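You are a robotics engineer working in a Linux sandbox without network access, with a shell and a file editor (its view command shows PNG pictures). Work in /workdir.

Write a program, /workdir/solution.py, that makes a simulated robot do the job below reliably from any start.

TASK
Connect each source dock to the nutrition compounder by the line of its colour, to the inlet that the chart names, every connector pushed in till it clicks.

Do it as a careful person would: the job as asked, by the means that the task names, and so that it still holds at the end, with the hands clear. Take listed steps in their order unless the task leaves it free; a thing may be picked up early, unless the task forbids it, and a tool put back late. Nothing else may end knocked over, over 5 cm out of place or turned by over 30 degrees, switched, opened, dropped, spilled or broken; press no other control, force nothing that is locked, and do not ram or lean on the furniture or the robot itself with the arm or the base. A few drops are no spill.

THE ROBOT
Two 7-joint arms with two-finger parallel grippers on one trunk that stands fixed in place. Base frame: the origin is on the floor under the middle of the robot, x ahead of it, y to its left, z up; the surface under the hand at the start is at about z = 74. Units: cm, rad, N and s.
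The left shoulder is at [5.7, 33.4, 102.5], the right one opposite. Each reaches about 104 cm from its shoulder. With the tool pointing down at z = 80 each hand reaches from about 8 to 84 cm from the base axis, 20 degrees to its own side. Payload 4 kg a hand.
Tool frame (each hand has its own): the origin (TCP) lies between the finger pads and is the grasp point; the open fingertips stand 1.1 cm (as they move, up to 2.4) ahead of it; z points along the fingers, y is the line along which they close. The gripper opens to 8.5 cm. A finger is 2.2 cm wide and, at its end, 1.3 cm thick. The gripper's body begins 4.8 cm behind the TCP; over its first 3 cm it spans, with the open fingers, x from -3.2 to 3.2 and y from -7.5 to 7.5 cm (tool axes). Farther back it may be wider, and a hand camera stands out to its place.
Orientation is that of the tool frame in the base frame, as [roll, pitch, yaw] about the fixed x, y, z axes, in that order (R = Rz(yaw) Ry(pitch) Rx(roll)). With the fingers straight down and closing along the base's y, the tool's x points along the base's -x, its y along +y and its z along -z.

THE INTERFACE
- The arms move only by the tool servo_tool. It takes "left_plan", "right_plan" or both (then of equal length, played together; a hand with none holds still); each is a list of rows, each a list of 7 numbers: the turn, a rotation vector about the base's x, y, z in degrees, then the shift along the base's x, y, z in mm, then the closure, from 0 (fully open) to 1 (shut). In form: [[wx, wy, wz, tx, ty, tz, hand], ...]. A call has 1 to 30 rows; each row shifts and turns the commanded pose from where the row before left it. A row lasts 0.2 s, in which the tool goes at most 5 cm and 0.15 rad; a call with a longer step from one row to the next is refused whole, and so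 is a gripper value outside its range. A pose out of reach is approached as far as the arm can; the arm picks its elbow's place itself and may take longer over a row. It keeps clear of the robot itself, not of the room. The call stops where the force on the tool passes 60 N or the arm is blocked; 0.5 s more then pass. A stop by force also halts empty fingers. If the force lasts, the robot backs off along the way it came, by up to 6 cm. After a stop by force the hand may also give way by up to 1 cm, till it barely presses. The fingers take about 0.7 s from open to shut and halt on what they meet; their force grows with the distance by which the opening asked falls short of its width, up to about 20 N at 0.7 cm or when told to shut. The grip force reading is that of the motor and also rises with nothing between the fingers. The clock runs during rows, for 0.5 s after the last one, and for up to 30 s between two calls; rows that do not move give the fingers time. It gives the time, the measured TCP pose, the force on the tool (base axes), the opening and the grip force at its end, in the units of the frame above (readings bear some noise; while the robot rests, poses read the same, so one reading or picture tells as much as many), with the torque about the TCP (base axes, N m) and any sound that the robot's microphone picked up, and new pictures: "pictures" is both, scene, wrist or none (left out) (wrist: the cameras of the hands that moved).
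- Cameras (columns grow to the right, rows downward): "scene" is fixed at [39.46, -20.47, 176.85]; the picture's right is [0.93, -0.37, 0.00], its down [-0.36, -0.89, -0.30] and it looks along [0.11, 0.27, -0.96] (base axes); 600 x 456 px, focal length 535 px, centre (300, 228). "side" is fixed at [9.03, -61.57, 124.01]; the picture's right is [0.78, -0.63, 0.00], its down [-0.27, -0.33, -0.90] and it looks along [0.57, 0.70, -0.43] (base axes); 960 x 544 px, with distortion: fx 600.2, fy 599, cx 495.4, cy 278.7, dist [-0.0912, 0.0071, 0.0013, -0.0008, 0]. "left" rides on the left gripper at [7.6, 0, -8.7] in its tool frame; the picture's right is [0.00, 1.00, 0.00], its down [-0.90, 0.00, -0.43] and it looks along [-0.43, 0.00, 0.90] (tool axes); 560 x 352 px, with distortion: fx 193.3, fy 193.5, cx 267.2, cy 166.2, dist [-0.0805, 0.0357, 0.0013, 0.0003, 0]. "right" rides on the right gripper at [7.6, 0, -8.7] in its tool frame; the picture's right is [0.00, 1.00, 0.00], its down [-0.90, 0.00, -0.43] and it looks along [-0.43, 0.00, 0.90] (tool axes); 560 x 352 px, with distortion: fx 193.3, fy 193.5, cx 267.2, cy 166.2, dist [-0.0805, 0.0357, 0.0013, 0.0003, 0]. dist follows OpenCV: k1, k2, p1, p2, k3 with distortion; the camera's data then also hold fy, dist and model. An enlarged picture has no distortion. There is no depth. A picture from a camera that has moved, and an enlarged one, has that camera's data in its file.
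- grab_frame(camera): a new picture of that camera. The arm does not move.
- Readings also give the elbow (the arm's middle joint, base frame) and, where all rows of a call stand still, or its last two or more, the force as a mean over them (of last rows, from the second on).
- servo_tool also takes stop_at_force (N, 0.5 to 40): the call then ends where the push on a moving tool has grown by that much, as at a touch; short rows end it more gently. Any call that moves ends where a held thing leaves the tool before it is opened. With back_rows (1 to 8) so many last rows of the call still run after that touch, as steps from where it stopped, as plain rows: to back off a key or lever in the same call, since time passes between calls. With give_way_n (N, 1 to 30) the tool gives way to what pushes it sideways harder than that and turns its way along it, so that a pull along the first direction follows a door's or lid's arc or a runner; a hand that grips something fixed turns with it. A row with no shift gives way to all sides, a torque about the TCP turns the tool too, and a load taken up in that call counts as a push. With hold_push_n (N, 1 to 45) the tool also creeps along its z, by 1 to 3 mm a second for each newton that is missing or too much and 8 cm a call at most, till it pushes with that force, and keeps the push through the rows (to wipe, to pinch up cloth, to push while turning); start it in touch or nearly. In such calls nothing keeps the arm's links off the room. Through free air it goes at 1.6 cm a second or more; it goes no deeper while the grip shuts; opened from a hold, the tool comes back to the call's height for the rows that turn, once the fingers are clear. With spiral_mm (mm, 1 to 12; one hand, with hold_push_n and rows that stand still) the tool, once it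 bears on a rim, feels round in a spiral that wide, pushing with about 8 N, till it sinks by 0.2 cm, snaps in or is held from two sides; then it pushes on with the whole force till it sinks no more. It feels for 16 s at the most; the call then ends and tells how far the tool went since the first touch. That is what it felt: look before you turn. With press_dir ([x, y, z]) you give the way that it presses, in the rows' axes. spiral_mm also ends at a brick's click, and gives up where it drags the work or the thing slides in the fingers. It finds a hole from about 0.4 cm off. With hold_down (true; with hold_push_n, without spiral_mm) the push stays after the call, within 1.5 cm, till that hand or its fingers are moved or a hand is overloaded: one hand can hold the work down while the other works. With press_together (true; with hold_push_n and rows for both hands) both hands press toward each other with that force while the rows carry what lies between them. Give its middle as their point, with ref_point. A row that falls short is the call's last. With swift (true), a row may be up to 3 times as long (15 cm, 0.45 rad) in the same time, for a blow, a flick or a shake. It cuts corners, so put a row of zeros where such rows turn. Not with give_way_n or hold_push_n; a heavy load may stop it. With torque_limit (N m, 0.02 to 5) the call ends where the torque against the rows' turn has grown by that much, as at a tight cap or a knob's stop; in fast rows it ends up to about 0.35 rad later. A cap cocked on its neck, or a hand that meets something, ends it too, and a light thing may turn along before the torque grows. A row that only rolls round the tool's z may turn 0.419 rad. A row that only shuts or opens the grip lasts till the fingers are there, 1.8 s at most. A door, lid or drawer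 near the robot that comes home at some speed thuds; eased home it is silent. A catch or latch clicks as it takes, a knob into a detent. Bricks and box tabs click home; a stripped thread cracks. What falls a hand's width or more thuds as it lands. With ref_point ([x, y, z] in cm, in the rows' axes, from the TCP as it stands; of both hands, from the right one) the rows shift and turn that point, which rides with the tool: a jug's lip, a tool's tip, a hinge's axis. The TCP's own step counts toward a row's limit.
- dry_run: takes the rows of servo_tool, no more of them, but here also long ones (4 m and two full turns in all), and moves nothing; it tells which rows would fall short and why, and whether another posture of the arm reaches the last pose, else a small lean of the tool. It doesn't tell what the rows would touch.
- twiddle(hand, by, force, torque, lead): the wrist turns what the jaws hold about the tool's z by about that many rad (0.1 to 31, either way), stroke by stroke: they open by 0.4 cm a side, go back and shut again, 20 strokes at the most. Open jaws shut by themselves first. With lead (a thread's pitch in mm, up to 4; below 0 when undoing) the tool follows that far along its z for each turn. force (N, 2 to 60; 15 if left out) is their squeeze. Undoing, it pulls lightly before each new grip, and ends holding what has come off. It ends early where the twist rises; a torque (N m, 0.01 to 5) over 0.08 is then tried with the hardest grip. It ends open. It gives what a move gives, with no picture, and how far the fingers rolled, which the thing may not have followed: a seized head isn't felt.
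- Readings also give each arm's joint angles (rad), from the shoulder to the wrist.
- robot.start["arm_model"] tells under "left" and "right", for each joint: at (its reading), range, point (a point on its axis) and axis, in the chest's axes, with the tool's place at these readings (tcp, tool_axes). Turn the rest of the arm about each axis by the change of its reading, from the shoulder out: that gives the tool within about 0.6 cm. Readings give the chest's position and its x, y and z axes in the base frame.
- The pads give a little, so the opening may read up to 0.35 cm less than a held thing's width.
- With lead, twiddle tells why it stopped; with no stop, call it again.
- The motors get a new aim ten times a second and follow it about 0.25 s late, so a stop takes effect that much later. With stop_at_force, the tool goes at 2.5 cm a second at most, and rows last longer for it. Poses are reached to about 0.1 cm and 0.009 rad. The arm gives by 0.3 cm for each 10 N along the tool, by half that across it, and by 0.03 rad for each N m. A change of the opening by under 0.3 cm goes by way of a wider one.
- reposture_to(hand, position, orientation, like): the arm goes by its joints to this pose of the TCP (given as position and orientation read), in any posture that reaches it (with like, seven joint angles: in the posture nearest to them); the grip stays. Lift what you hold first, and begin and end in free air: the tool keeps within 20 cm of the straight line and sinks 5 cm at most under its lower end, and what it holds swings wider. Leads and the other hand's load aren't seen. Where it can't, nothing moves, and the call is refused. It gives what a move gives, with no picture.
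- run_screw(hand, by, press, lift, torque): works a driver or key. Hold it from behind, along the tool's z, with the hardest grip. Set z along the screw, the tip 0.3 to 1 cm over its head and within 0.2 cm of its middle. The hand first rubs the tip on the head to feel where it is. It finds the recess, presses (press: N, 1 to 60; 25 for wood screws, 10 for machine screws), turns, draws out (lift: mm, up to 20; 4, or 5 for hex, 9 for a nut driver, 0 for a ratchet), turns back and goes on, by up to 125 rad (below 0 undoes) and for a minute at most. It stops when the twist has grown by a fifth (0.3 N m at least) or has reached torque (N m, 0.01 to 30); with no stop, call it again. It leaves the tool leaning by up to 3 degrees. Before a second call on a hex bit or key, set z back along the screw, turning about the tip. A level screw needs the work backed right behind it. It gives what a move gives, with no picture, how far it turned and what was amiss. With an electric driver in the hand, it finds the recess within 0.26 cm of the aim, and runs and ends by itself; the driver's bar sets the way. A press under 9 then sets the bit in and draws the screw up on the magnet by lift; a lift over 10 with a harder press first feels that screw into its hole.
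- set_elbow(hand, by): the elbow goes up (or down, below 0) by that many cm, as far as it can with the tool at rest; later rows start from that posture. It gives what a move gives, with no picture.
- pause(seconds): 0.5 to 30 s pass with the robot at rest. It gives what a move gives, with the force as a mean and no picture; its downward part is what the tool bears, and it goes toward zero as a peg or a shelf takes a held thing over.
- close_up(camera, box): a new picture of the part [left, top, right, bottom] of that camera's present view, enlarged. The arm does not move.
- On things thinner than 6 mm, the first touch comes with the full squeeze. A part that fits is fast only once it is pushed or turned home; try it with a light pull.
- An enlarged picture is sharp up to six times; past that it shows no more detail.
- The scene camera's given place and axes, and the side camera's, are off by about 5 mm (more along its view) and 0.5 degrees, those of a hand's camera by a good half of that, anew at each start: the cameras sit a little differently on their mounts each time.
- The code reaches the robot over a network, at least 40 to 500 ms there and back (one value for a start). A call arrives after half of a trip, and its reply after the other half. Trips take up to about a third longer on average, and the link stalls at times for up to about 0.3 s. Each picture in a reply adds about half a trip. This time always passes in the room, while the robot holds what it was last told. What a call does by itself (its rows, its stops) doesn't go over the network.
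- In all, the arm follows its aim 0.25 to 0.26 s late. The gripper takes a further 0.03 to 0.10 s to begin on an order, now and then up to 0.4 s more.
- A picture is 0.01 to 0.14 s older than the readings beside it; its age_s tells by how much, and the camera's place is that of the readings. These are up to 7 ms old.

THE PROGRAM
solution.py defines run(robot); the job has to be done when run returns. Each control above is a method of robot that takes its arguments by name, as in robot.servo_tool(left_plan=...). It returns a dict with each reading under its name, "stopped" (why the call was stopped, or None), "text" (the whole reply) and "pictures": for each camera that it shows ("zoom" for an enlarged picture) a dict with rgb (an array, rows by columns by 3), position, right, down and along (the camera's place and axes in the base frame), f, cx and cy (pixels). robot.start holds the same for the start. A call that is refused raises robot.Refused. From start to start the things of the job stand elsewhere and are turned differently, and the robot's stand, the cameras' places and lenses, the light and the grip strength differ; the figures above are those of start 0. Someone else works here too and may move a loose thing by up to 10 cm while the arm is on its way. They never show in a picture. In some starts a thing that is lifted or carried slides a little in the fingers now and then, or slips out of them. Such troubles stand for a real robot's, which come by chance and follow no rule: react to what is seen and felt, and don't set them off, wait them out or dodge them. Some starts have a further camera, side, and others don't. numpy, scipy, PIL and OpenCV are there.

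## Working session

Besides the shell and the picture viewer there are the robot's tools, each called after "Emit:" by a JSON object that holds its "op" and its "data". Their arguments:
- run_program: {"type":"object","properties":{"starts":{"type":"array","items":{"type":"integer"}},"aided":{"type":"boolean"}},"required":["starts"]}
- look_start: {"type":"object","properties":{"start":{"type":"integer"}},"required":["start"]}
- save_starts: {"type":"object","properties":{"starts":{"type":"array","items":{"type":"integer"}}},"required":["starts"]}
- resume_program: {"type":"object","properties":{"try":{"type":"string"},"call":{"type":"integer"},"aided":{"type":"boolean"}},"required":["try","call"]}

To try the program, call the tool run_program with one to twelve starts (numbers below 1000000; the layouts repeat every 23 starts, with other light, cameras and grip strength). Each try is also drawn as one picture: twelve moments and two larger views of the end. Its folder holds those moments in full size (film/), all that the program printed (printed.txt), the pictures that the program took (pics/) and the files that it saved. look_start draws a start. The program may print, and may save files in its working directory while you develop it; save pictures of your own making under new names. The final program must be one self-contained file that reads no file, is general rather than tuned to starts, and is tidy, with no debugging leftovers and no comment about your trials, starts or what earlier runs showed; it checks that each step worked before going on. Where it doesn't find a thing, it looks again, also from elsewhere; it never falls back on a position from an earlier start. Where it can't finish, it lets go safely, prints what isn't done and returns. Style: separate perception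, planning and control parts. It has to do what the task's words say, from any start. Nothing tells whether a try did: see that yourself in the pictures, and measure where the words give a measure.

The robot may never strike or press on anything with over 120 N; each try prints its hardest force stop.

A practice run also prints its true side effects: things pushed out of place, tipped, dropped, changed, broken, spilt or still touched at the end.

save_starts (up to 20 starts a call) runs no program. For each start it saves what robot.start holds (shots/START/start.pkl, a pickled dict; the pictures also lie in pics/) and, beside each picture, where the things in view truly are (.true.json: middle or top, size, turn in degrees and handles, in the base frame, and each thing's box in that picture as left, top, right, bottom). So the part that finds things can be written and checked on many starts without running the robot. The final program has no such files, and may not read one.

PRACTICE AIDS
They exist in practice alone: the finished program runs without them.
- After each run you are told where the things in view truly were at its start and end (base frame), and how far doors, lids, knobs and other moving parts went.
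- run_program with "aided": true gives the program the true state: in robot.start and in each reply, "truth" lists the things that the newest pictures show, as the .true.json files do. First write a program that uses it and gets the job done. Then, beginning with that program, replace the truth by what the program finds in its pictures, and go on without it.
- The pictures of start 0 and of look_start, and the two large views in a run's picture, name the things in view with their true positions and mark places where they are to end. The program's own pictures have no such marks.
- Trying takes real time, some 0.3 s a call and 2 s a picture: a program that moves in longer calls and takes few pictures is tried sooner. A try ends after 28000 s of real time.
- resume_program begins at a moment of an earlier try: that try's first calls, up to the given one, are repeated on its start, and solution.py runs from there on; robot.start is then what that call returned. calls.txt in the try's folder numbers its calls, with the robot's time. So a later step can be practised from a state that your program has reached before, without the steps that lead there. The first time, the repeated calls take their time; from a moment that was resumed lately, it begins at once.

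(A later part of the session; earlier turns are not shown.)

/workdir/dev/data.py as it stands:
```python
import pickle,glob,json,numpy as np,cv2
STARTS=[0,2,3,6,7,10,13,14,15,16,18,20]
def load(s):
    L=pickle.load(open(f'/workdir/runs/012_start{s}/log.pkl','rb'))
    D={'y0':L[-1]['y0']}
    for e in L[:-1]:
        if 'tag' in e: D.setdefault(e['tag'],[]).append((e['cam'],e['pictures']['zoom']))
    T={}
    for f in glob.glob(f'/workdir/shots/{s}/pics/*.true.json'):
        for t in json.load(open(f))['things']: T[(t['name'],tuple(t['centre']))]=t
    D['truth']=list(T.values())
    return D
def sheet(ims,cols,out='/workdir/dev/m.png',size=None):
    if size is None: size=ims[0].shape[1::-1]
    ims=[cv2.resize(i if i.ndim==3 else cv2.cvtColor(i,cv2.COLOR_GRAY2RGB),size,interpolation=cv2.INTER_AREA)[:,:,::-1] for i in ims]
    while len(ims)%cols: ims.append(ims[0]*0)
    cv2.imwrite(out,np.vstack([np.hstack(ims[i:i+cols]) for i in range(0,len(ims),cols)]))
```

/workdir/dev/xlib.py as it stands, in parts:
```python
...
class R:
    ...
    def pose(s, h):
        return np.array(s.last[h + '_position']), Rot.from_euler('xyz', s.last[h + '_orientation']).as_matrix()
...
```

View /workdir/dev/m.png

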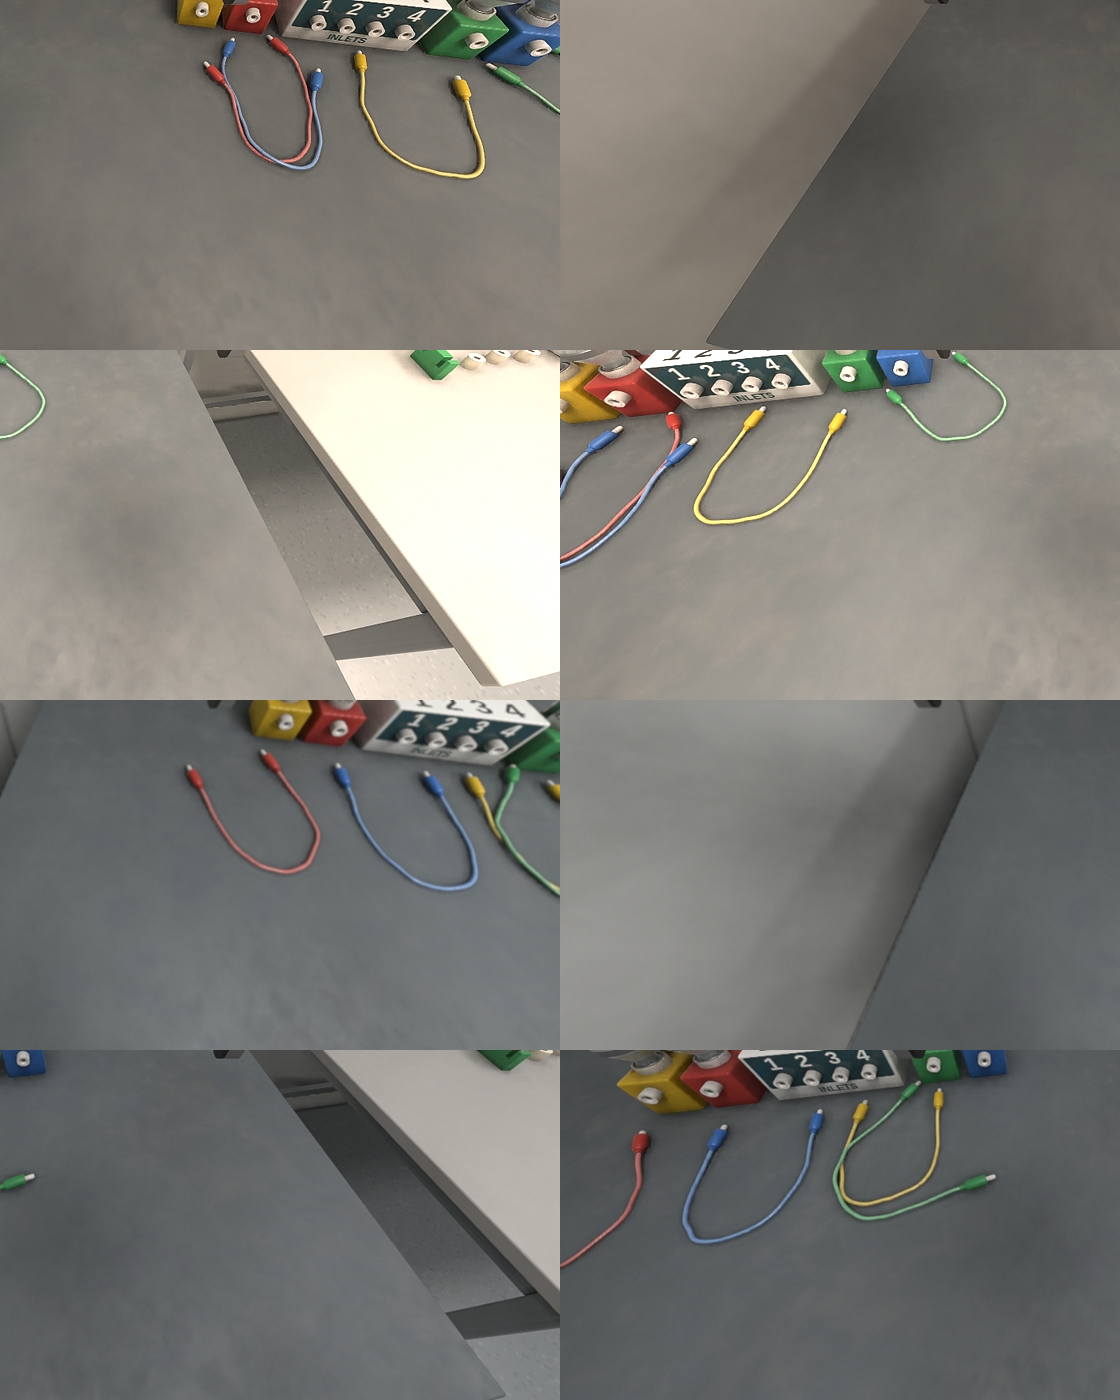

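View /workdir/dev/m2.png

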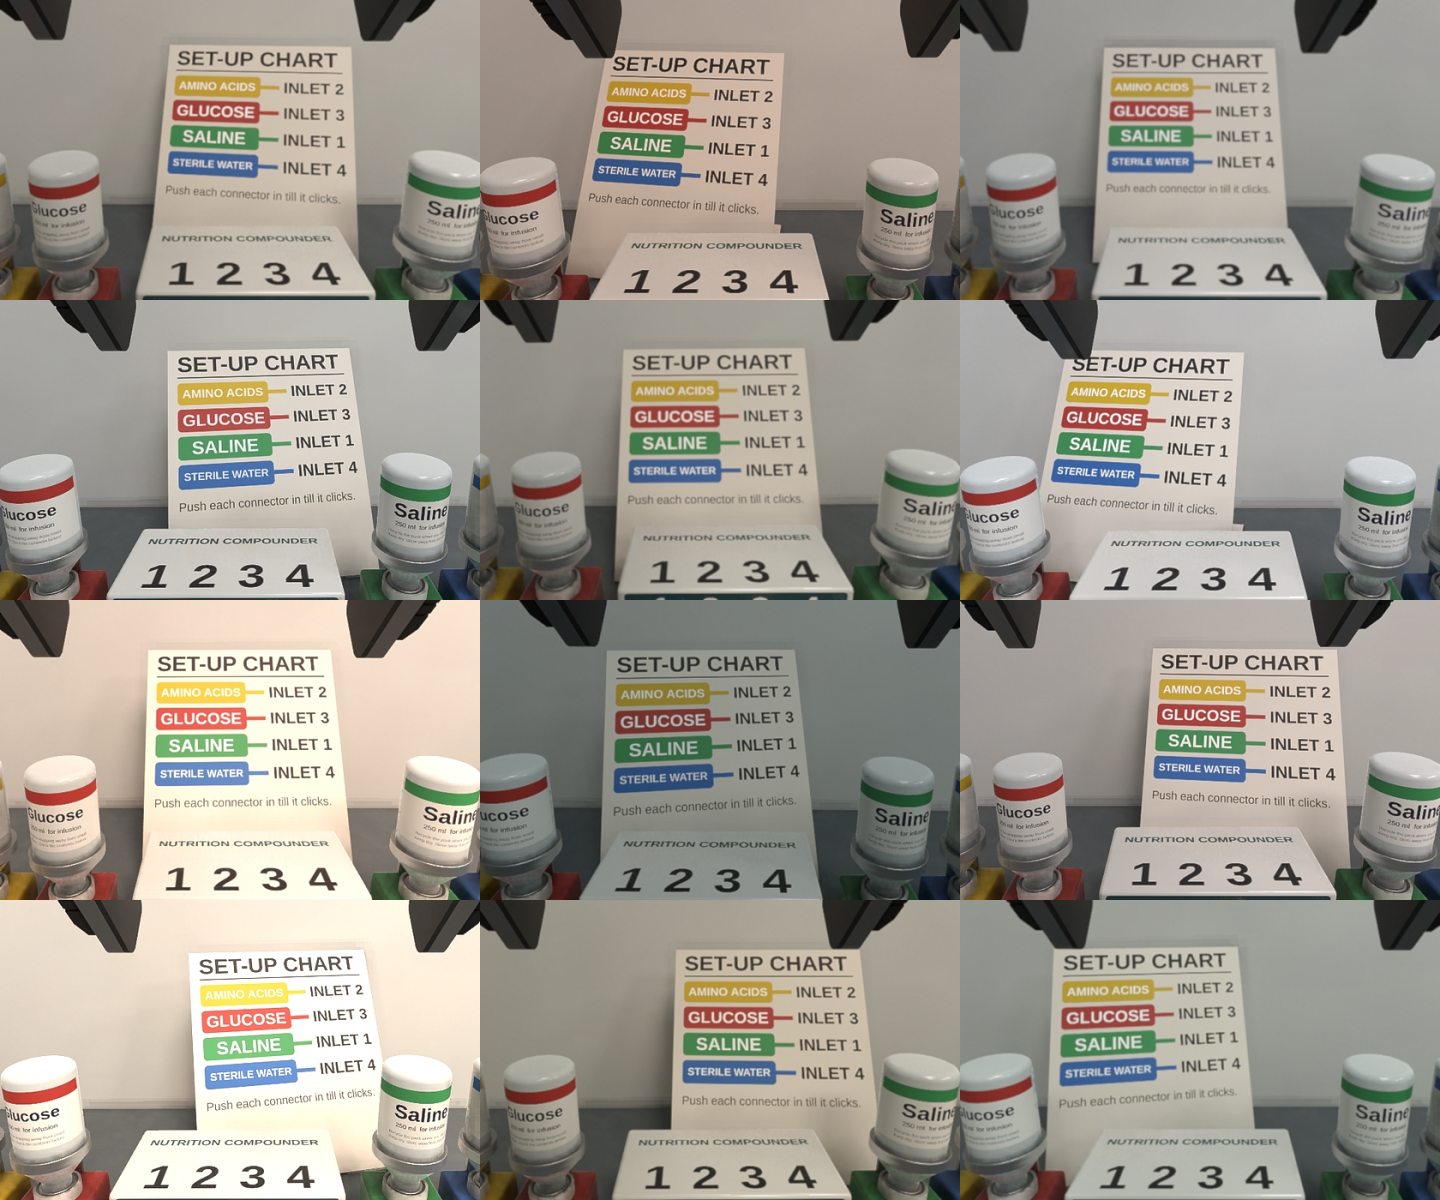

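```bash
cd /workdir; mkdir -p src; cat > src/a_head.py <<'EOF'
"""Connects each source dock to the nutrition compounder by the line of its colour.

The hand cameras measure the sockets and read the chart. Each line is then laid out in a lane of
its own and plugged in, inlet end first. Lengths are in cm, forces in N, named angles in degrees.
"""
from dataclasses import dataclass, field
from functools import cached_property

import cv2
import numpy as np
from scipy import ndimage
from scipy.optimize import least_squares, linear_sum_assignment
from scipy.spatial import ConvexHull, cKDTree
from scipy.spatial.transform import Rotation

# ---------------------------------------------------------------------------------------------
# The equipment
# ---------------------------------------------------------------------------------------------

HUES = {"red": (340, 20), "yellow": (32, 68), "green": (100, 162), "blue": (198, 240)}
SIDES = {"left": 1, "right": -1}
UP = np.array([0.0, 0.0, 1.0])

SOCKET_LENGTH = 1.5
SOCKET_HEIGHT = 5.0                    # of its axis over the table
DOCK_SIZE = 7.0
BOTTLE_TOP = 21.0                      # over the table
TUBE_RADIUS = 0.25
BODY_RADIUS = 0.75
# A connector's convex parts as (place along the axis, radius), from the shoulder that seats.
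CONNECTOR = ([(0.0, 0.75), (-2.4, 0.75), (-2.95, 0.45)], [(-2.9, 0.42), (-3.65, 0.38)])
TIP_LENGTH = 1.2

CAMERA_IN_TOOL = np.array([7.6, 0.0, -8.7])
PAD_HALF_WIDTH = 1.1
PAD_REACH = 2.35                       # of the nearly shut fingertips beyond the TCP
FINGER_THICKNESS = 1.3
STROKE = 8.5


def unit(v):
    return v / np.linalg.norm(v, axis=-1, keepdims=True)


def heading_vector(yaw, pitch=0.0):
    yaw, pitch = np.radians([yaw, pitch])
    return np.array([np.cos(yaw) * np.cos(pitch), np.sin(yaw) * np.cos(pitch), np.sin(pitch)])


def heading_of(v):
    return float(np.degrees(np.arctan2(v[1], v[0])))


def wrap(angle):
    return (angle + 180.0) % 360.0 - 180.0


def tool_axes(tilt, yaw=0.0, roll=0.0):
    """Axes of a tool that points down, leant forward by tilt, rolled sideways and turned by yaw."""
    turn = Rotation.from_euler("ZXY", [yaw, roll, -tilt], degrees=True)
    return turn.as_matrix() @ np.diag([-1.0, 1.0, -1.0])


EOF
cat > src/b_view.py <<'EOF'
# ---------------------------------------------------------------------------------------------
# Perception
# ---------------------------------------------------------------------------------------------

class View:
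    """An undistorted picture; mount is the camera's true shift and turn from its given pose."""

    def __init__(self, picture, hand, mount=np.zeros(6)):
        self.picture, self.hand = picture, hand
        given = np.array([picture["right"], picture["down"], picture["along"]])
        self.origin = np.asarray(picture["position"]) + mount[:3] @ given
        self.axes = Rotation.from_rotvec(mount[3:]).as_matrix() @ given
        self.focal = picture["f"]
        self.centre = np.array([picture["cx"], picture["cy"]]) - 0.5

    @cached_property
    def rgb(self):
        """The picture, balanced so that its greyish parts are grey."""
        rgb = cv2.GaussianBlur(self.picture["rgb"].astype(np.float32), (0, 0), 0.7)
        high, low = rgb.max(2), rgb.min(2)
        grey = rgb[(high - low < 0.35 * high) & (low > 25) & (high < 250)]
        if len(grey) < 100:
            return rgb
        gain = np.median(grey.mean(1, keepdims=True) / grey, axis=0)
        return np.minimum(rgb * gain, 255 * gain.min()).astype(np.float32)

    def project(self, points):
        local = (points - self.origin) @ self.axes.T
        return self.centre + self.focal * local[..., :2] / np.maximum(local[..., 2:], 1e-3)

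    def ray(self, pixel):
        return unit(np.append((pixel - self.centre) / self.focal, 1.0) @ self.axes)

    def sample(self, points):
        """The colours seen at a grid of points; black where they are out of view."""
        pixels = self.project(points).astype(np.float32)
        return cv2.remap(self.rgb, pixels[..., 0], pixels[..., 1], cv2.INTER_LINEAR)


class Plane:
    """A raster of cells on a plane, spanning +-half_size along its two axes."""

    def __init__(self, middle, across, down, half_size, cells_per_cm):
        self.scale = cells_per_cm
        self.steps = np.array([across, down]) / cells_per_cm
        self.corner = middle - half_size[0] * across - half_size[1] * down
        columns, rows = (np.arange(round(2 * half * cells_per_cm) + 1) for half in half_size)
        self.points = self.point(np.stack(np.meshgrid(columns, rows), axis=-1))

    def point(self, cell):
        return self.corner + cell @ self.steps


def saturation(rgb):
    high = rgb.max(-1)
    return (high - rgb.min(-1)) / (high + 4.0)


def colour_mask(rgb, colour, least_saturation):
    low, high = HUES[colour]
    hue = cv2.cvtColor(rgb, cv2.COLOR_RGB2HSV)[..., 0]
    return ((hue - low) % 360 < (high - low) % 360) & (saturation(rgb) > least_saturation)


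def thick_parts(mask, radius):
    """What remains of a mask where a disc of this radius (in cells) fits into it."""
    core = ndimage.distance_transform_edt(mask) > radius
    return ndimage.distance_transform_edt(~core) <= radius if core.any() else core


def blobs(mask, least_area=1):
    """The connected parts of a mask, largest first, each as an array of (column, row)."""
    labels, _ = ndimage.label(mask)
    parts = [np.argwhere(labels[box] == i + 1)[:, ::-1] + [box[1].start, box[0].start]
             for i, box in enumerate(ndimage.find_objects(labels))]
    return sorted((part for part in parts if len(part) >= least_area), key=len, reverse=True)


def long_axis(points):
    return np.linalg.svd(points - points.mean(0), full_matrices=False)[2][0]


def triangulate(origins, rays):
    """The point nearest to some rays, and its largest distance from them."""
    normal = [np.eye(3) - np.outer(ray, ray) for ray in rays]
    point = np.linalg.lstsq(sum(normal), sum(n @ o for n, o in zip(normal, origins)), rcond=None)[0]
    return point, max(np.linalg.norm(n @ (point - o)) for n, o in zip(normal, origins))


EOF
cat > src/c_station.py <<'EOF'
class Station:
    """The sockets' mouths by name: a colour for a dock, an index from the left for an inlet."""

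    def __init__(self, sockets):
        self.sockets = sockets
        mouths = np.array(list(sockets.values()))
        self.middle = mouths.mean(0)
        row = np.append(long_axis(mouths[:, :2]), 0.0)
        self.left = row * np.sign(row[1])
        self.inward = np.cross(self.left, UP)
        self.yaw = heading_of(self.inward)
        self.table = self.middle[2] - SOCKET_HEIGHT

    def point(self, inward, left, height):
        """The point that lies so far from the middle of the row of sockets, and over the table."""
        return self.middle + inward * self.inward + left * self.left + (height - SOCKET_HEIGHT) * UP

    def locate(self, points):
        """The inverse of point."""
        axes = np.array([self.inward, self.left, UP])
        return (points - self.middle) @ axes.T + SOCKET_HEIGHT * UP

    def front(self, cells_per_cm):
        """An upright raster through the middles of the sockets."""
        middle = self.middle + self.inward * SOCKET_LENGTH / 2
        return Plane(middle, -self.left, -UP, (36.0, 6.0), cells_per_cm)


def find_docks(views):
    """A rough station from the four coloured docks, or None."""
    middles = {}
    for colour in HUES:
        sights = []
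        for view in views:
            found = blobs(thick_parts(colour_mask(view.rgb, colour, 0.4), view.focal / 55))
            if found:
                sights.append((view.origin, view.ray(found[0].mean(0))))
        if len(sights) < 2:
            return None
        middles[colour], miss = triangulate(*zip(*sights))
        if miss > 2.5:
            return None
    docks = Station(middles)
    if np.abs(docks.locate(np.array(list(middles.values())))[:, ::2] - [0, SOCKET_HEIGHT]).max() > 3:
        return None
    shift = -docks.inward * (DOCK_SIZE / 2 + SOCKET_LENGTH) + UP * (SOCKET_HEIGHT - DOCK_SIZE / 2)
    return Station({colour: middle + shift for colour, middle in middles.items()})


def find_sockets(view, station):
    """Pixels of the sockets' middles by name: they are round grey islands on coloured faces."""
    front = station.front(16)
    rgb = view.sample(front.points)
    found, inlets = {}, []
    for cells in blobs(saturation(rgb) < 0.3, 2.0 * front.scale ** 2):
        if len(cells) > 8.0 * front.scale ** 2:
            continue
        hull = cv2.convexHull(cells.astype(np.int32))
        moments = cv2.moments(hull)
        length, width = sorted(cv2.minAreaRect(hull)[1], reverse=True)
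        if not (1.7 < width / front.scale < 2.5 and length < 3.8 * front.scale
                and len(cells) > 0.8 * moments["m00"]):
            continue
        middle = np.array([moments["m10"], moments["m01"]]) / moments["m00"]
        rim = middle + 1.25 * (hull[:, 0] - middle)
        around = view.sample(front.point(rim)[None])
        colours = [colour for colour in HUES if colour_mask(around, colour, 0.3).mean() > 0.6]
        pixel = view.project(front.point(middle))
        if colours:
            found[colours[0]] = pixel
        else:
            inlets.append((middle[0], pixel))
    if len(inlets) == len(HUES):
        found.update(enumerate(pixel for _, pixel in sorted(inlets, key=lambda inlet: inlet[0])))
    return found


def measure_station(views, rough):
    """Adjusts the sockets and both camera mounts to all views; (station, mounts) or None."""
    sightings = [(view, find_sockets(view, rough)) for view in views]
    sightings = [(view, seen) for view, seen in sightings if seen]
    names = [*HUES, *range(len(HUES))]
    guess = []
    for name in names:
        sights = [(view.origin, view.ray(seen[name])) for view, seen in sightings if name in seen]
        if len(sights) < 3:
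            return None
        guess.append(triangulate(*zip(*sights))[0])
    if any(sum(view.hand == hand for view, _ in sightings) < 4 for hand in SIDES):
        return None
    spread = np.tile([0.3] * 3 + [0.006] * 3, len(SIDES))

    def unpack(x):
        mounts = dict(zip(SIDES, (x[:len(spread)] * spread).reshape(-1, 6)))
        return dict(zip(names, x[len(spread):].reshape(-1, 3))), mounts

    def errors(x):
        middles, mounts = unpack(x)
        misses = [0.4 * x[:len(spread)]]
        for view, seen in sightings:
            mounted = View(view.picture, view.hand, mounts[view.hand])
            pixels = mounted.project(np.array([middles[name] for name in seen]))
            misses.append((pixels - list(seen.values())).ravel())
        return np.concatenate(misses)

    fit = least_squares(errors, np.append(0 * spread, guess), loss="soft_l1", f_scale=0.7)
    if np.median(np.abs(fit.fun)) > 1.0:
        return None
    middles, mounts = unpack(fit.x)
    shift = Station(middles).inward * SOCKET_LENGTH / 2
    return Station({name: middle - shift for name, middle in middles.items()}), mounts


EOF
cat > dev/build.sh <<'EOF'
cd /workdir; cat src/[a-z]_*.py > dev/sol.py
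EOF
sh dev/build.sh; cd dev; cat > t1.py <<'EOF'
from data import *; from sol import *; import time
np.set_printoptions(precision=2,suppress=True,linewidth=170)
off={'yellow':25.5,'red':17,'green':-17,'blue':-25.5,0:6.6,1:2.2,2:-2.2,3:-6.6}
ims=[]
for s in STARTS:
    D=load(s); y0=D['y0']; rng=np.random.default_rng(s)
    rough=Station({c:np.array([71,y0+off[c],79])+rng.normal(0,.7,3) for c in HUES})
    V=[View(p,h) for h,p in D['cal']]
    n=[''.join(str(k)[0] for k in find_sockets(v,rough)) for v in V]
    t=time.time(); r=measure_station(V,rough); print(s,' '.join(n),'%.1fs'%(time.time()-t))
    if r:
        st,m=r; E=np.array([st.sockets[k]-[71.05,y0+off[k],79] for k in off]); print('    mean',E.mean(0),'max',np.abs(E).max(0),'yaw %.2f'%st.yaw,*[np.r_[v[:3],np.degrees(v[3:])] for v in m.values()])
    if s in (14,16):
        f=rough.front(16)
        for v in V[:5]:
            im=v.sample(f.points); o=im.copy(); o[saturation(im)<.3]=255; ims.append(np.hstack([im[:,:800],o[:,:800]]).astype('u1'))
sheet(ims,1)
EOF
python3 t1.py
```

```text
0 yr ry yr yr yr bg gb bg bg bg 1.0s
2 yr ry yr yr yr bg gb g bg bg 0.9s
3 yr ry yr yr yr b b  b b 1.0s
6 yr ry yr yr yr bg gb g bg bg 1.0s
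7 yr ry yr yr yr bg gb bg bg bg 0.9s
10 yr ry yr yr yr bg gb g bg bg 1.0s
13 yr ry yr yr yr bg gb g bg bg 0.9s
14 yr ry yr yr yr bg gb g bg bg0123 1.0s
15 yr ry yr yr yr bg gb g bg bg 1.1s
16 yr ry yr yr yr bg gb bg bg bg 0.9s
18 yr ry yr yr yr bg gb g bg bg 1.0s
20 yr ry yr yr yr bg b g bg bg 1.0s
```

View /workdir/dev/m.png

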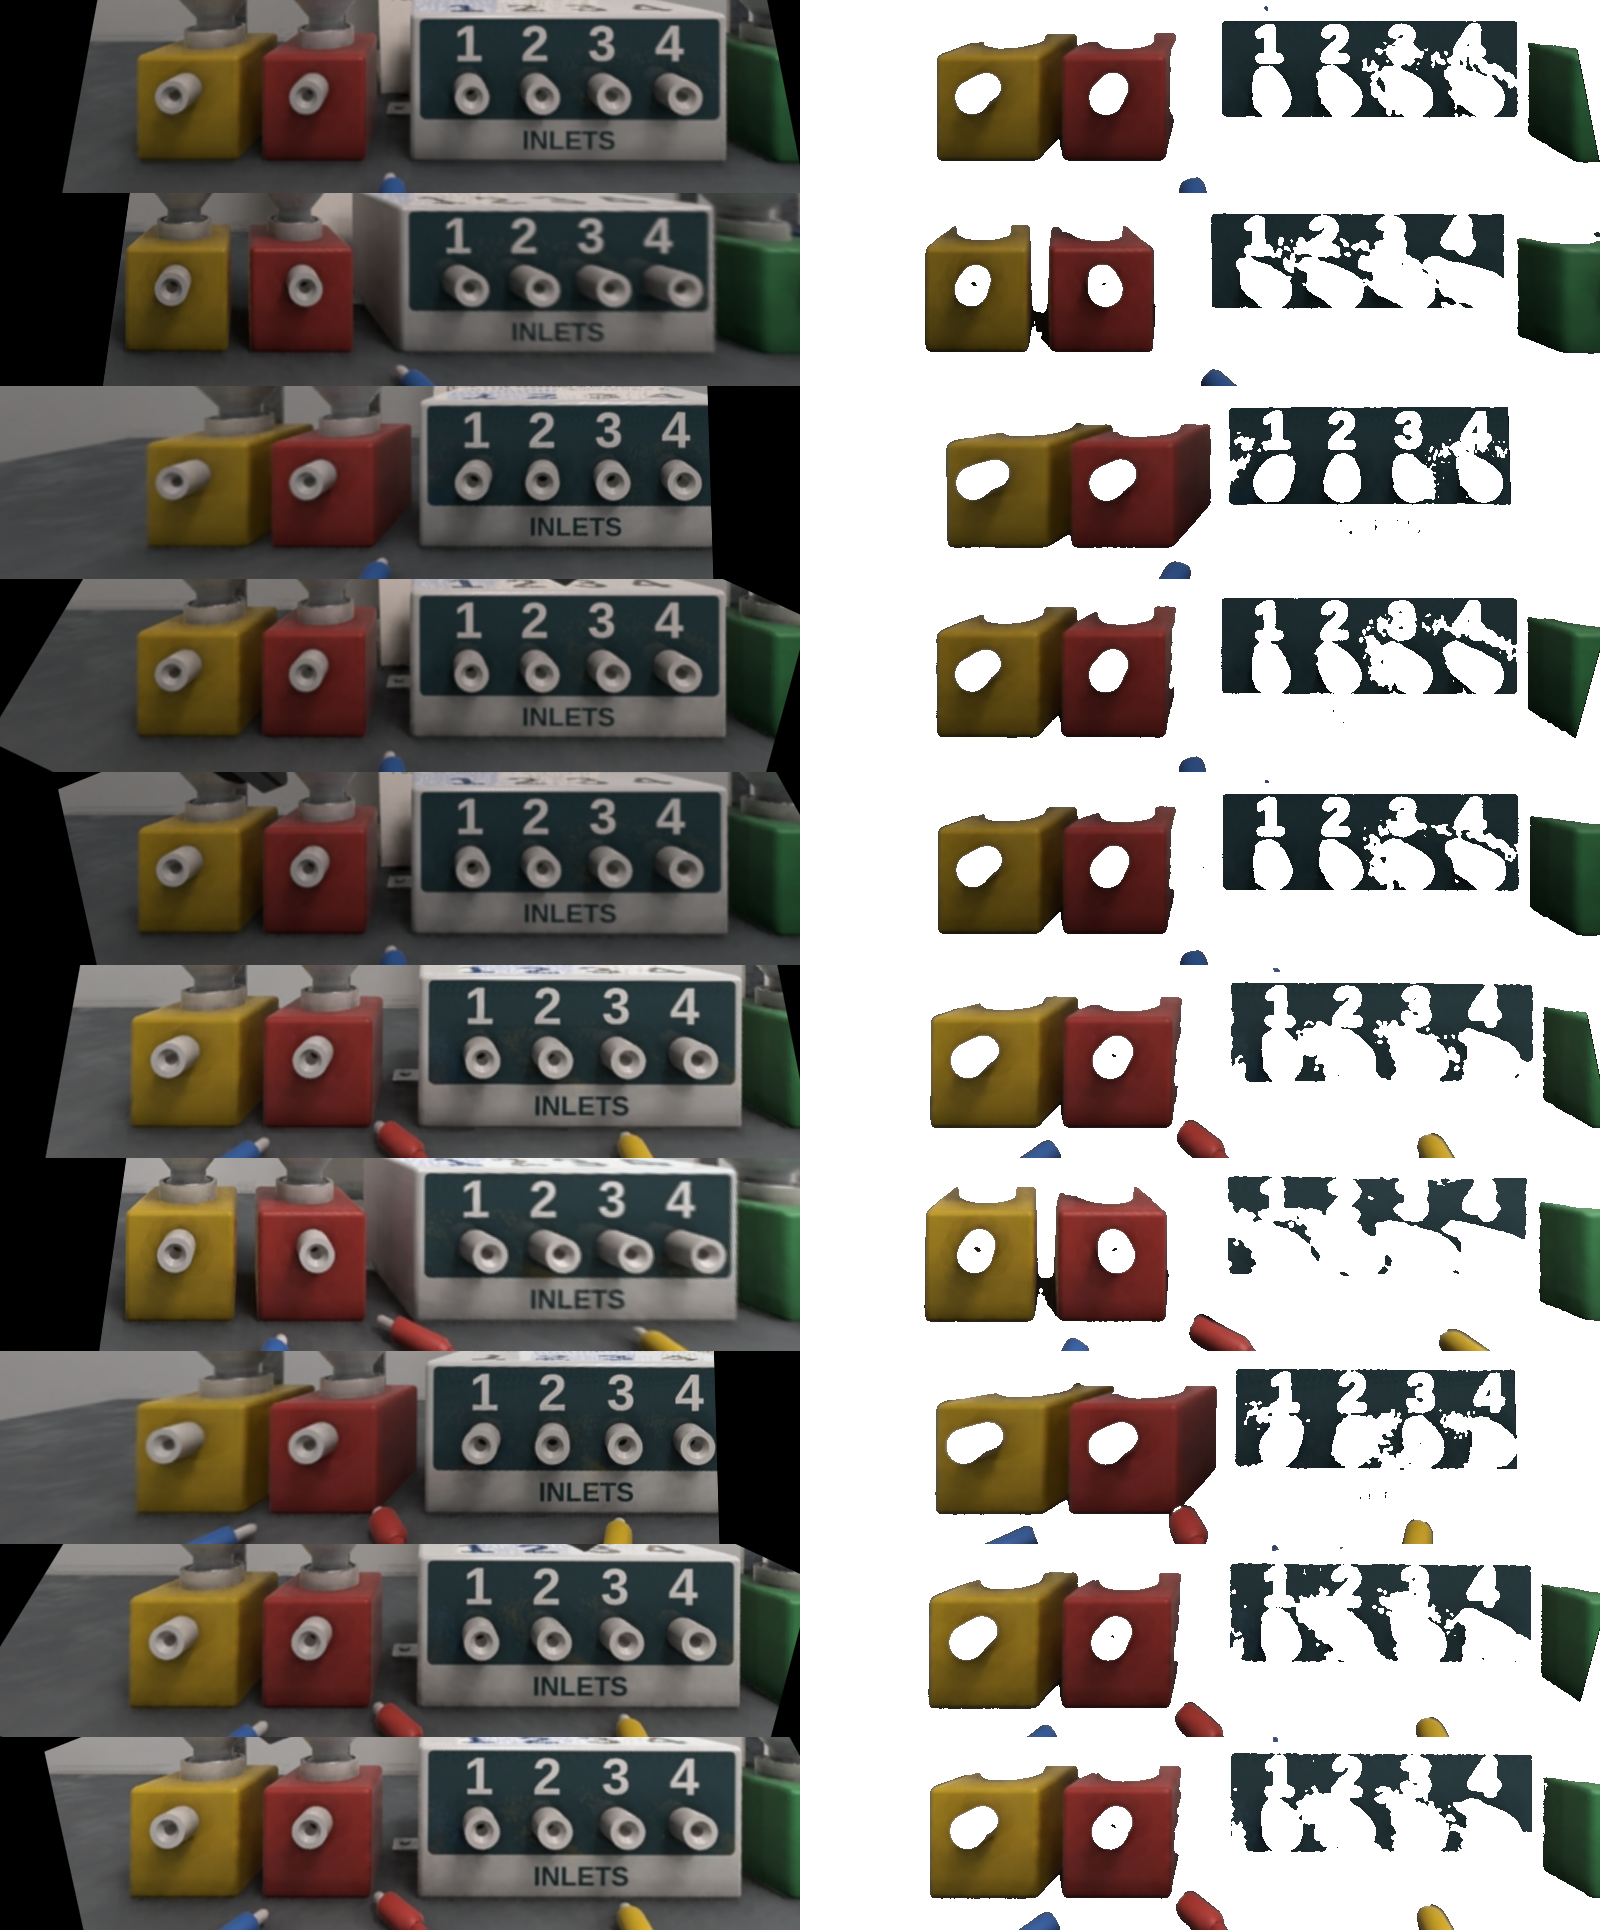

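```bash
cd /workdir; python3 - <<'EOF'
import re
s=open('src/c_station.py').read()
a=s.index('def find_sockets'); b=s.index('def measure_station')
s=s[:a]+'''def mouth_filter(scale):
    """Weights that respond to a socket's mouth: a white ring with a darker inside and outside."""
    reach = np.arange(-round(1.3 * scale), round(1.3 * scale) + 1) / scale
    radius = np.hypot(*np.meshgrid(reach, reach))
    weights = sum((edge - radius) * sign * np.exp(-0.5 * ((radius - edge) / 0.07) ** 2)
                  for edge, sign in ((SOCKET_RADIUS, 1), (FUNNEL_RADIUS, -2)))
    return (weights - weights.mean()).astype(np.float32)


def find_sockets(view, station):
    """Pixels of the sockets' mouths by name; inlets only if the view shows them all."""
    front = station.front(16)
    rgb = view.sample(front.points)
    white = rgb.min(2)
    response = cv2.filter2D(white, -1, mouth_filter(front.scale))
    peaks = (response == ndimage.maximum_filter(response, 3 * front.scale)) & (response > 0)
    peaks &= np.abs(front.points[..., 2] - station.middle[2]) < 2.5
    turn = np.linspace(0, 2 * np.pi, 24, endpoint=False)
    circle = np.column_stack([np.cos(turn), np.sin(turn)]) * front.scale
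    found, inlets = {}, []
    for cell in np.argwhere(peaks)[:, ::-1]:
        near = response[cell[1] - 2:cell[1] + 3, cell[0] - 2:cell[0] + 3]
        if near.shape != (5, 5):
            continue
        cell = cell + ndimage.center_of_mass((near - near[2, 2] * 0.8).clip(0))[::-1] - 2
        bore, ring, around = view.sample(front.point(cell + circle * [[[0.25]], [[0.8]], [[1.3]]]))
        level = np.median(ring.min(1))
        if (ring.min(1).min() < 0.7 * level or bore.min() > 0.75 * level
                or np.mean(around.min(1) < 0.6 * level) < 0.5):
            continue
        colours = [name for name in HUES if colour_mask(around[None], name, 0.45).mean() > 0.4]
        pixel = view.project(front.point(cell))
        if colours:
            found[colours[0]] = pixel
        else:
            inlets.append((cell[0], pixel))
    if len(inlets) == len(HUES):
        found.update(enumerate(pixel for _, pixel in sorted(inlets, key=lambda inlet: inlet[0])))
    return found


'''+s[b:]
s=s.replace('''        """An upright raster through the middles of the sockets."""
        middle = self.middle + self.inward * SOCKET_LENGTH / 2
        return Plane(middle, -self.left, -UP, (36.0, 6.0), cells_per_cm)''','''        """An upright raster through the mouths of the sockets."""
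        return Plane(self.middle, -self.left, -UP, (36.0, 6.0), cells_per_cm)''')
s=s.replace('''    middles, mounts = unpack(fit.x)
    shift = Station(middles).inward * SOCKET_LENGTH / 2
    return Station({name: middle - shift for name, middle in middles.items()}), mounts''','''    mouths, mounts = unpack(fit.x)
    return Station(mouths), mounts''').replace('middles, mounts = unpack(x)','mouths, mounts = unpack(x)').replace('middles[name] for name in seen','mouths[name] for name in seen')
open('src/c_station.py','w').write(s)
s=open('src/a_head.py').read()
s=s.replace('SOCKET_LENGTH = 1.5\n','SOCKET_LENGTH = 1.5\nSOCKET_RADIUS = 1.0\nFUNNEL_RADIUS = 0.62\n')
open('src/a_head.py','w').write(s)
EOF
sh dev/build.sh; cd dev; sed -i '/if s in (14,16)/,$d' t1.py; python3 t1.py
```

```text
0 ry0123 yr yr0123 ry0123 yr0123 bg0123 bg bg0123 bg0123 gb0123 1.5s
    mean [-0.13 -0.01  0.16] max [0.27 0.13 0.29] yaw 0.23 [ 0.18 -0.12  0.34 -0.14  0.14  0.06] [-0.07  0.09  0.29 -0.11  0.04 -0.07]
2 yr0123 yr yr0123 yr0123 yr0123 b gb b gb0123 b 1.3s
3 ry0123 yr yr0123 ry0123 ry0123     b 1.0s
6 yr0123 ry yr0123 yr0123 ry0123 gb0123 gb gb0123 gb0123 gb0123 2.7s
    mean [-0.05 -0.05  0.14] max [0.19 0.09 0.27] yaw -0.12 [ 0.14  0.17  0.03 -0.51  0.23  0.06] [ 0.06  0.22  0.16 -0.06  0.2   0.4 ]
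7 ry0123 yr yr0123 yr0123 ry0123 gb0123 rgb gb0123 gb0123 gb0123 2.7s
    mean [-0.07  0.04 -0.01] max [0.21 0.1  0.11] yaw -0.18 [ 0.26 -0.21 -0.36 -0.03  0.14 -0.52] [ 0.36  0.06 -0.43 -0.01  0.09  0.04]
10 ry0123 yr yr0123 ry0123 yr0123 bg0123 gb gb0123 gb0123 gb0123 1.5s
    mean [-0.04 -0.01  0.12] max [0.13 0.06 0.16] yaw -0.17 [ 0.2   0.02  0.34 -0.31  0.17 -0.05] [ 0.26  0.36  0.29 -0.13  0.09  0.  ]
13 ry0123 yr yr0123 y yr0123 b b  b b 1.4s
14 yr0123 yr yr0123 yr0123 yr0123 b   gb0123 gb0123 1.3s
15 yr0123 yr yr0123 yr0123 yr0123 b b gb0123 gb0123 gb0123 1.4s
    mean [-0.08 -0.03  0.05] max [0.19 0.18 0.08] yaw 0.13 [ 0.24  0.03 -0.22 -0.14 -0.25 -0.24] [ 0.06 -0.17  0.36 -0.37  0.3   0.22]
16 yr0123 yr yr0123 yr0123 yr0123 gb0123 bgr bg0123 bg0123 bg0123 1.5s
    mean [0.03 0.03 0.14] max [0.18 0.07 0.31] yaw -0.20 [ 0.58  0.14  0.31 -0.08  0.6  -0.08] [ 0.22  0.09 -0.19  0.25  0.25 -0.37]
18 yr0123 yr0123 yr0123 yr0123 yr0123 gb0123 rgb  gb0123 gb0123 1.5s
    mean [-0.11 -0.06  0.1 ] max [0.21 0.12 0.21] yaw 0.35 [ 0.08  0.12  0.28  0.14  0.32 -0.36] [-0.07 -0.11 -0.34 -0.   -0.27  0.03]
20 yr0123 yr yr0123 yr0123 yr0123 b b b b b 1.3s
```

```bash
cd /workdir/dev; cat > t2.py <<'EOF'
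from data import *; from sol import *
off={'yellow':25.5,'red':17,'green':-17,'blue':-25.5,0:6.6,1:2.2,2:-2.2,3:-6.6}
ims=[]
for s in (0,3,16,20):
    D=load(s); y0=D['y0']
    rough=Station({c:np.array([71,y0+off[c],79]) for c in HUES})
    V=[View(p,h) for h,p in D['cal']]
    for vi,ks in ((0,('yellow','red',0,3)),(7,(0,3,'green','blue'))):
        v=V[vi]; f=find_sockets(v,rough)
        for k in ks:
            P=Plane(np.array([71.05,y0+off[k],79]),-rough.left,-UP,(2,2),48); im=v.sample(P.points); im=np.clip(im*230/im.max(),0,255).astype('u1')
            if k in f:
                r=v.ray(f[k]); X=v.origin+r*(71.05-v.origin[0])/r[0]; c=(X-P.corner)@P.steps.T*48*48
                for rad in (1,.62): cv2.circle(im,tuple(int(x*16) for x in c),int(rad*48*16),(255,0,255),1,cv2.LINE_AA,4)
            ims.append(im)
sheet(ims,8)
EOF
python3 t2.py
```

```text
(no output)
```

View /workdir/dev/m.png

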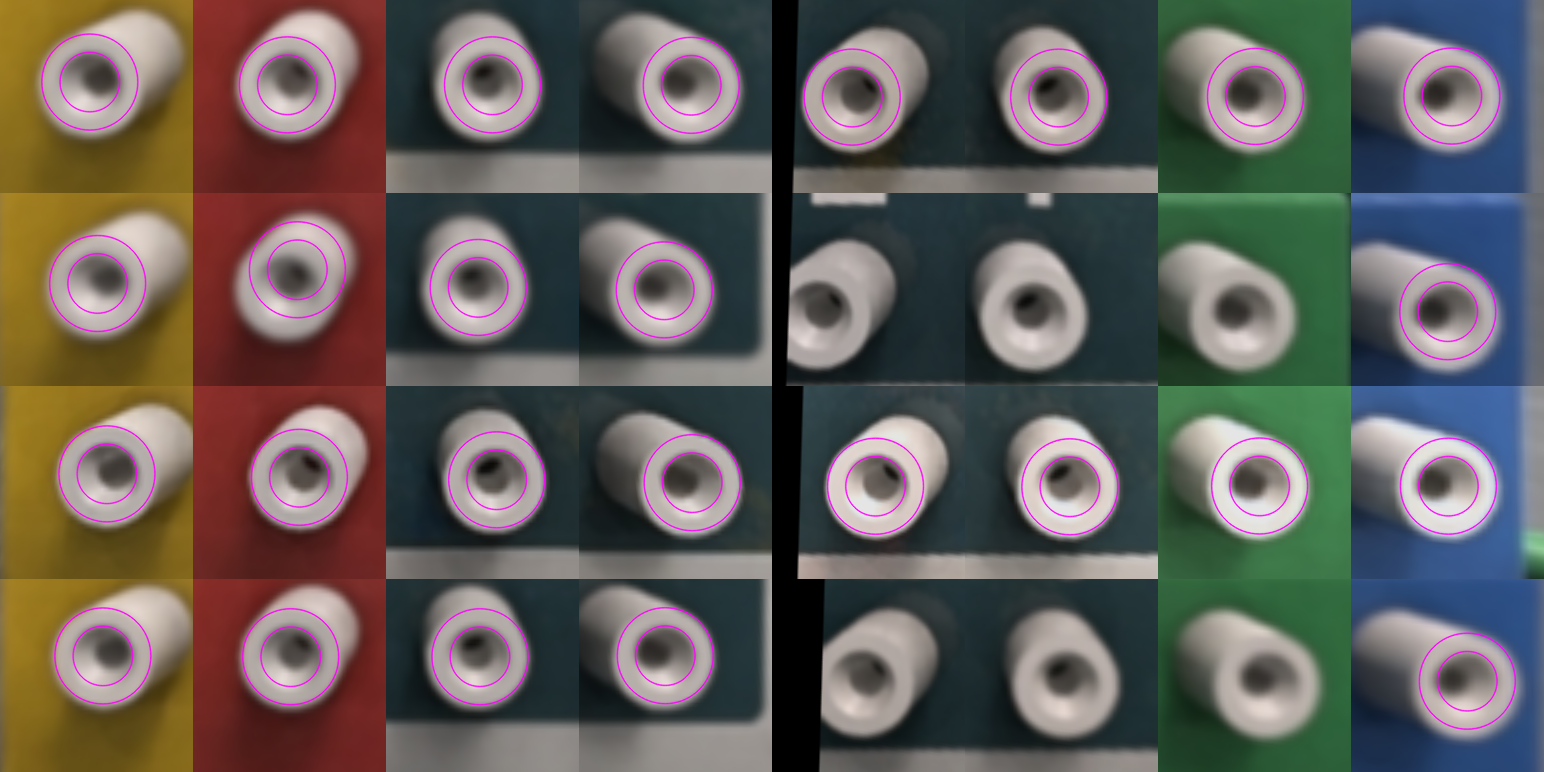

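```bash
cd /workdir; cat >> src/b_view.py <<'EOF'
def silhouettes(view, parts, origin, axis):
    """The outlines of the convex parts of a turned solid."""
    turn = np.linspace(0, 2 * np.pi, 40, endpoint=False)[:, None]
    side = unit(np.cross(axis, UP))
    ring = np.cos(turn) * side + np.sin(turn) * np.cross(side, axis)
    return [ConvexHull(view.project(np.vstack([origin + s * axis + r * ring for s, r in part])))
            for part in parts]


def distance_outside(hulls, pixels):
    return np.min([(pixels @ hull.equations[:, :2].T + hull.equations[:, 2]).max(1)
                   for hull in hulls], axis=0)


def find_edges(image, hulls, reach):
    """Where the image falls most steeply across the outlines, and by how much."""
    points, normals = [], []
    for hull in hulls:
        loop = hull.points[np.append(hull.vertices, hull.vertices[0])]
        sides = np.diff(loop, axis=0)
        run = np.append(0, np.cumsum(np.linalg.norm(sides, axis=1)))
        at = np.linspace(0, run[-1], 60, endpoint=False)
        index = np.searchsorted(run, at, "right") - 1
        points.append(loop[index] + unit(sides[index]) * (at - run[index])[:, None])
        normals.append(unit(sides[index])[:, ::-1] * [1, -1])
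    points, normals = np.vstack(points), np.vstack(normals)
    free = distance_outside(hulls, points) > -0.1
    steps = np.arange(-reach - 4, reach + 4, 0.25)
    paths = points[free, None] + normals[free, None] * steps[:, None]
    profiles = ndimage.map_coordinates(image, [paths[..., 1], paths[..., 0]], order=1, mode="nearest")
    falls = -ndimage.gaussian_filter1d(profiles, 4.0, order=1) * (np.abs(steps) <= reach)
    best = np.arange(len(falls)), (falls * (1 - 0.5 * (steps / reach) ** 2)).argmax(1)
    return paths[best], falls[best]


def fit_solid(view, image, parts, place, spread, reaches):
    """Fits a solid that is bright in the image. place(x) gives its origin and axis, where x is
    expected within about spread of zero. Returns x and the share of the outline that is met."""
    spread = np.asarray(spread)
    x = np.zeros(len(spread))
    pixels_per_cm = view.focal / ((place(x)[0] - view.origin) @ view.axes[2])
    for reach in reaches:
        edges, falls = find_edges(image, silhouettes(view, parts, *place(x)), reach * pixels_per_cm)
        weights = np.clip(falls / (0.5 * np.percentile(falls, 75) + 1e-9), 0, 1)
        slack = max(0.7, 0.25 * reach * pixels_per_cm)

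        def misses(x):
            return distance_outside(silhouettes(view, parts, *place(x)), edges) / slack

        x = least_squares(lambda x: np.append(weights * np.arctan(misses(x)), x / spread),
                          x, x_scale=spread, max_nfev=12, ftol=1e-3).x
    return x, np.mean((np.abs(misses(x)) < 2) & (weights > 0.3))


EOF
python3 - <<'EOF'
s=open('/workdir/src/c_station.py').read()
a=s.index('def mouth_filter'); b=s.index('def measure_station')
s=s[:a]+'''def find_sockets(view, station):
    """Pixels of the sockets' mouths by name; inlets only if the view shows them all."""
    front = station.front(8)
    white = view.rgb.min(2)
    flat = view.sample(front.points).min(2)
    response = (ndimage.gaussian_filter(flat, 0.7 * front.scale)
                - ndimage.gaussian_filter(flat, 1.3 * front.scale))
    peaks = (response == ndimage.maximum_filter(response, 2 * front.scale)) & (response > 3)
    peaks &= np.abs(front.points[..., 2] - station.middle[2]) < 2.5
    turn = np.linspace(0, 2 * np.pi, 24, endpoint=False)[:, None]
    circle = np.cos(turn) * station.left + np.sin(turn) * UP
    found, inlets = {}, []
    for peak in front.points[peaks]:
        def place(x):
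            middle = peak + x[0] * station.left + x[1] * UP
            return middle - station.inward * SOCKET_LENGTH / 2, station.inward

        x, met = fit_solid(view, np.sqrt(white), SOCKET, place, [0.5, 0.5], (0.6, 0.3, 0.15))
        mouth = place(x)[0]
        bore, rim, around = view.sample(mouth + circle * [[[0.25]], [[0.8]], [[1.4]]])
        if met < 0.7 or rim.min() < 0.6 * np.median(rim) or bore.min() > 0.8 * np.median(rim):
            continue
        colours = [name for name in HUES if colour_mask(around[None], name, 0.4).mean() > 0.4]
        if colours:
            found[colours[0]] = view.project(mouth)
        else:
            inlets.append((-station.locate(mouth)[1], view.project(mouth)))
    if len(inlets) == len(HUES):
        found.update(enumerate(pixel for _, pixel in sorted(inlets, key=lambda inlet: inlet[0])))
    return found


'''+s[b:]
open('/workdir/src/c_station.py','w').write(s)
s=open('/workdir/src/a_head.py').read()
s=s.replace('SOCKET_RADIUS = 1.0\nFUNNEL_RADIUS = 0.62\n','SOCKET = ([(0.0, 1.05), (SOCKET_LENGTH, 1.05)],)\n')
open('/workdir/src/a_head.py','w').write(s)
EOF
sh dev/build.sh; cd dev; python3 t1.py; cat > t3.py <<'EOF'
from data import *; from sol import *
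off={'yellow':25.5,'red':17,'green':-17,'blue':-25.5,0:6.6,1:2.2,2:-2.2,3:-6.6}
R=[]
for s in (0,3,16):
    D=load(s); y0=D['y0']
    for h,p in D['cal']:
        v=View(p,h)
        for k in off:
            P=np.array([71.05,y0+off[k],79]); u=v.project(P)
            if not(30<u[0]<530): continue
            ax=np.array([1.,0,0]); pl=lambda x:(P+[0,x[0],x[1]],ax); im=np.sqrt(v.rgb.min(2))
            x,met=fit_solid(v,im,SOCKET,pl,[.5,.5],(.9,.6,.3,.15))
            e,f=find_edges(im,silhouettes(v,SOCKET,*pl(x)),3)
            g=lambda z:distance_outside(silhouettes(v,([(0,z[2]),(z[3],z[2])],),*pl(z)),e)
            r=least_squares(g,np.r_[x,1,1.5],loss='cauchy',f_scale=.5); R.append([isinstance(k,int),*r.x[2:],met])
R=np.array(R)
for i in (0,1): print(np.percentile(R[R[:,0]==i],[10,50,90],axis=0).round(3))
EOF
python3 t3.py
```

```text
0 yr0123 yr0123 yr0123 yr0123 yr0123 gb0123 gb gb0123 bg0123 gb0123 13.1s
    mean [-0.1   0.06  0.07] max [0.15 0.11 0.17] yaw 0.09 [ 0.11  0.01  0.28 -0.38 -0.11 -0.04] [-0.04  0.03  0.25  0.01  0.08 -0.15]
2 yr0123 yr0123 yr0123 yr0123 yr0123 gb0123 gb gb0123 gb0123 gb0123 13.6s
    mean [-0.03 -0.05  0.06] max [0.15 0.16 0.1 ] yaw 0.15 [-0.02  0.04 -0.06 -0.12 -0.21 -0.01] [ 0.24  0.28  0.44  0.32 -0.16 -0.07]
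3 yr0123 yr yr0123 yr0123 yr0123 gb0123 gb0123 gb gb0123 gb0123 10.4s
    mean [-0.15 -0.09  0.1 ] max [0.29 0.24 0.15] yaw 0.18 [-0.28  0.08 -0.15 -0.08 -0.06  0.15] [-0.36  0.32  0.82  0.12  0.08  0.2 ]
6 yr0123 yr0123 yr0123 yr0123 yr gb0123 gb gb0123 gb0123 gb0123 11.4s
    mean [-0.05 -0.01  0.06] max [0.11 0.05 0.2 ] yaw -0.14 [ 0.08  0.17 -0.01 -0.54  0.13  0.01] [ 0.06  0.2   0.18 -0.03  0.14  0.39]
7 yr0123 yr yr0123 yr0123 yr0123 gb gb gb0123 gb0123 gb0123 12.8s
    mean [-0.11  0.06 -0.05] max [0.22 0.12 0.11] yaw -0.17 [ 0.26 -0.24 -0.41  0.02  0.15 -0.48] [ 0.39  0.01 -0.46  0.09  0.13  0.02]
10 yr0123 yrg0123 yr0123 yr0123 yr0123 gb0123 gb gb0123 bg0123 gb0123 17.2s
    mean [-0.04  0.03  0.06] max [0.32 0.11 0.16] yaw -0.14 [ 0.38  0.04  0.29 -0.34  0.59  0.18] [ 0.13  0.31  0.36 -0.07 -0.25 -0.18]
13 yr0123 yr yr0123 yr0123 yr0123 gb0123 gb gb0123 gb0123 gb0123 18.3s
    mean [-0.12 -0.07 -0.03] max [0.21 0.13 0.08] yaw 0.14 [-0.07  0.29  0.04 -0.1   0.02  0.21] [-0.17  0.03 -0.09  0.19 -0.01  0.35]
14 yr0123 yrg yr0123 yr0123 yr0123 gb0123 gb gb gb0123 gb0123 16.9s
    mean [-0.12  0.06 -0.  ] max [0.23 0.17 0.04] yaw 0.14 [-0.1  -0.01 -0.28  0.22  0.12 -0.27] [0.06 0.12 0.65 0.14 0.01 0.37]
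15 yr0123 yr yr0123 yr0123 yr0123 gb0123 gb gb0123 gb0123 gb0123 19.7s
    mean [-0.1  0.  -0. ] max [0.17 0.05 0.04] yaw -0.01 [ 0.17 -0.06 -0.29  0.03 -0.41 -0.18] [ 0.03 -0.21  0.38 -0.27  0.22  0.29]
16 yr0123 yr0123 yr0123 yr0123 yr0123 bg0123 gb gb0123 gb0123 bg0123 14.8s
    mean [-0.    0.06  0.1 ] max [0.09 0.1  0.3 ] yaw -0.11 [ 0.38  0.15  0.24 -0.1   0.17 -0.12] [ 0.31  0.05 -0.24  0.32  0.42 -0.34]
18 yr0123 yr yr0123 yr0123 yr0123 gb0123 gb0123 gb0123 gb0123 gb0123 14.9s
    mean [-0.15 -0.06  0.06] max [0.24 0.12 0.1 ] yaw 0.22 [-0.13  0.09  0.26  0.2  -0.05 -0.08] [ 0.02 -0.04 -0.26 -0.13 -0.11  0.15]
20 yr0123 yrg yr0123 yr0123 yr0123 gb gb gb gb0123 gb 13.9s
    mean [-0.2  -0.03  0.04] max [0.23 0.13 0.07] yaw 0.04 [-0.03 -0.14 -0.5  -0.37  0.01 -0.01] [-0.04  0.1   0.17 -0.04 -0.18  0.13]
[[0.    1.052 1.481 1.   ]
 [0.    1.079 1.533 1.   ]
 [0.    1.1   1.573 1.   ]]
[[1.    1.058 1.464 1.   ]
 [1.    1.084 1.506 1.   ]
 [1.    1.107 1.57  1.   ]]
```

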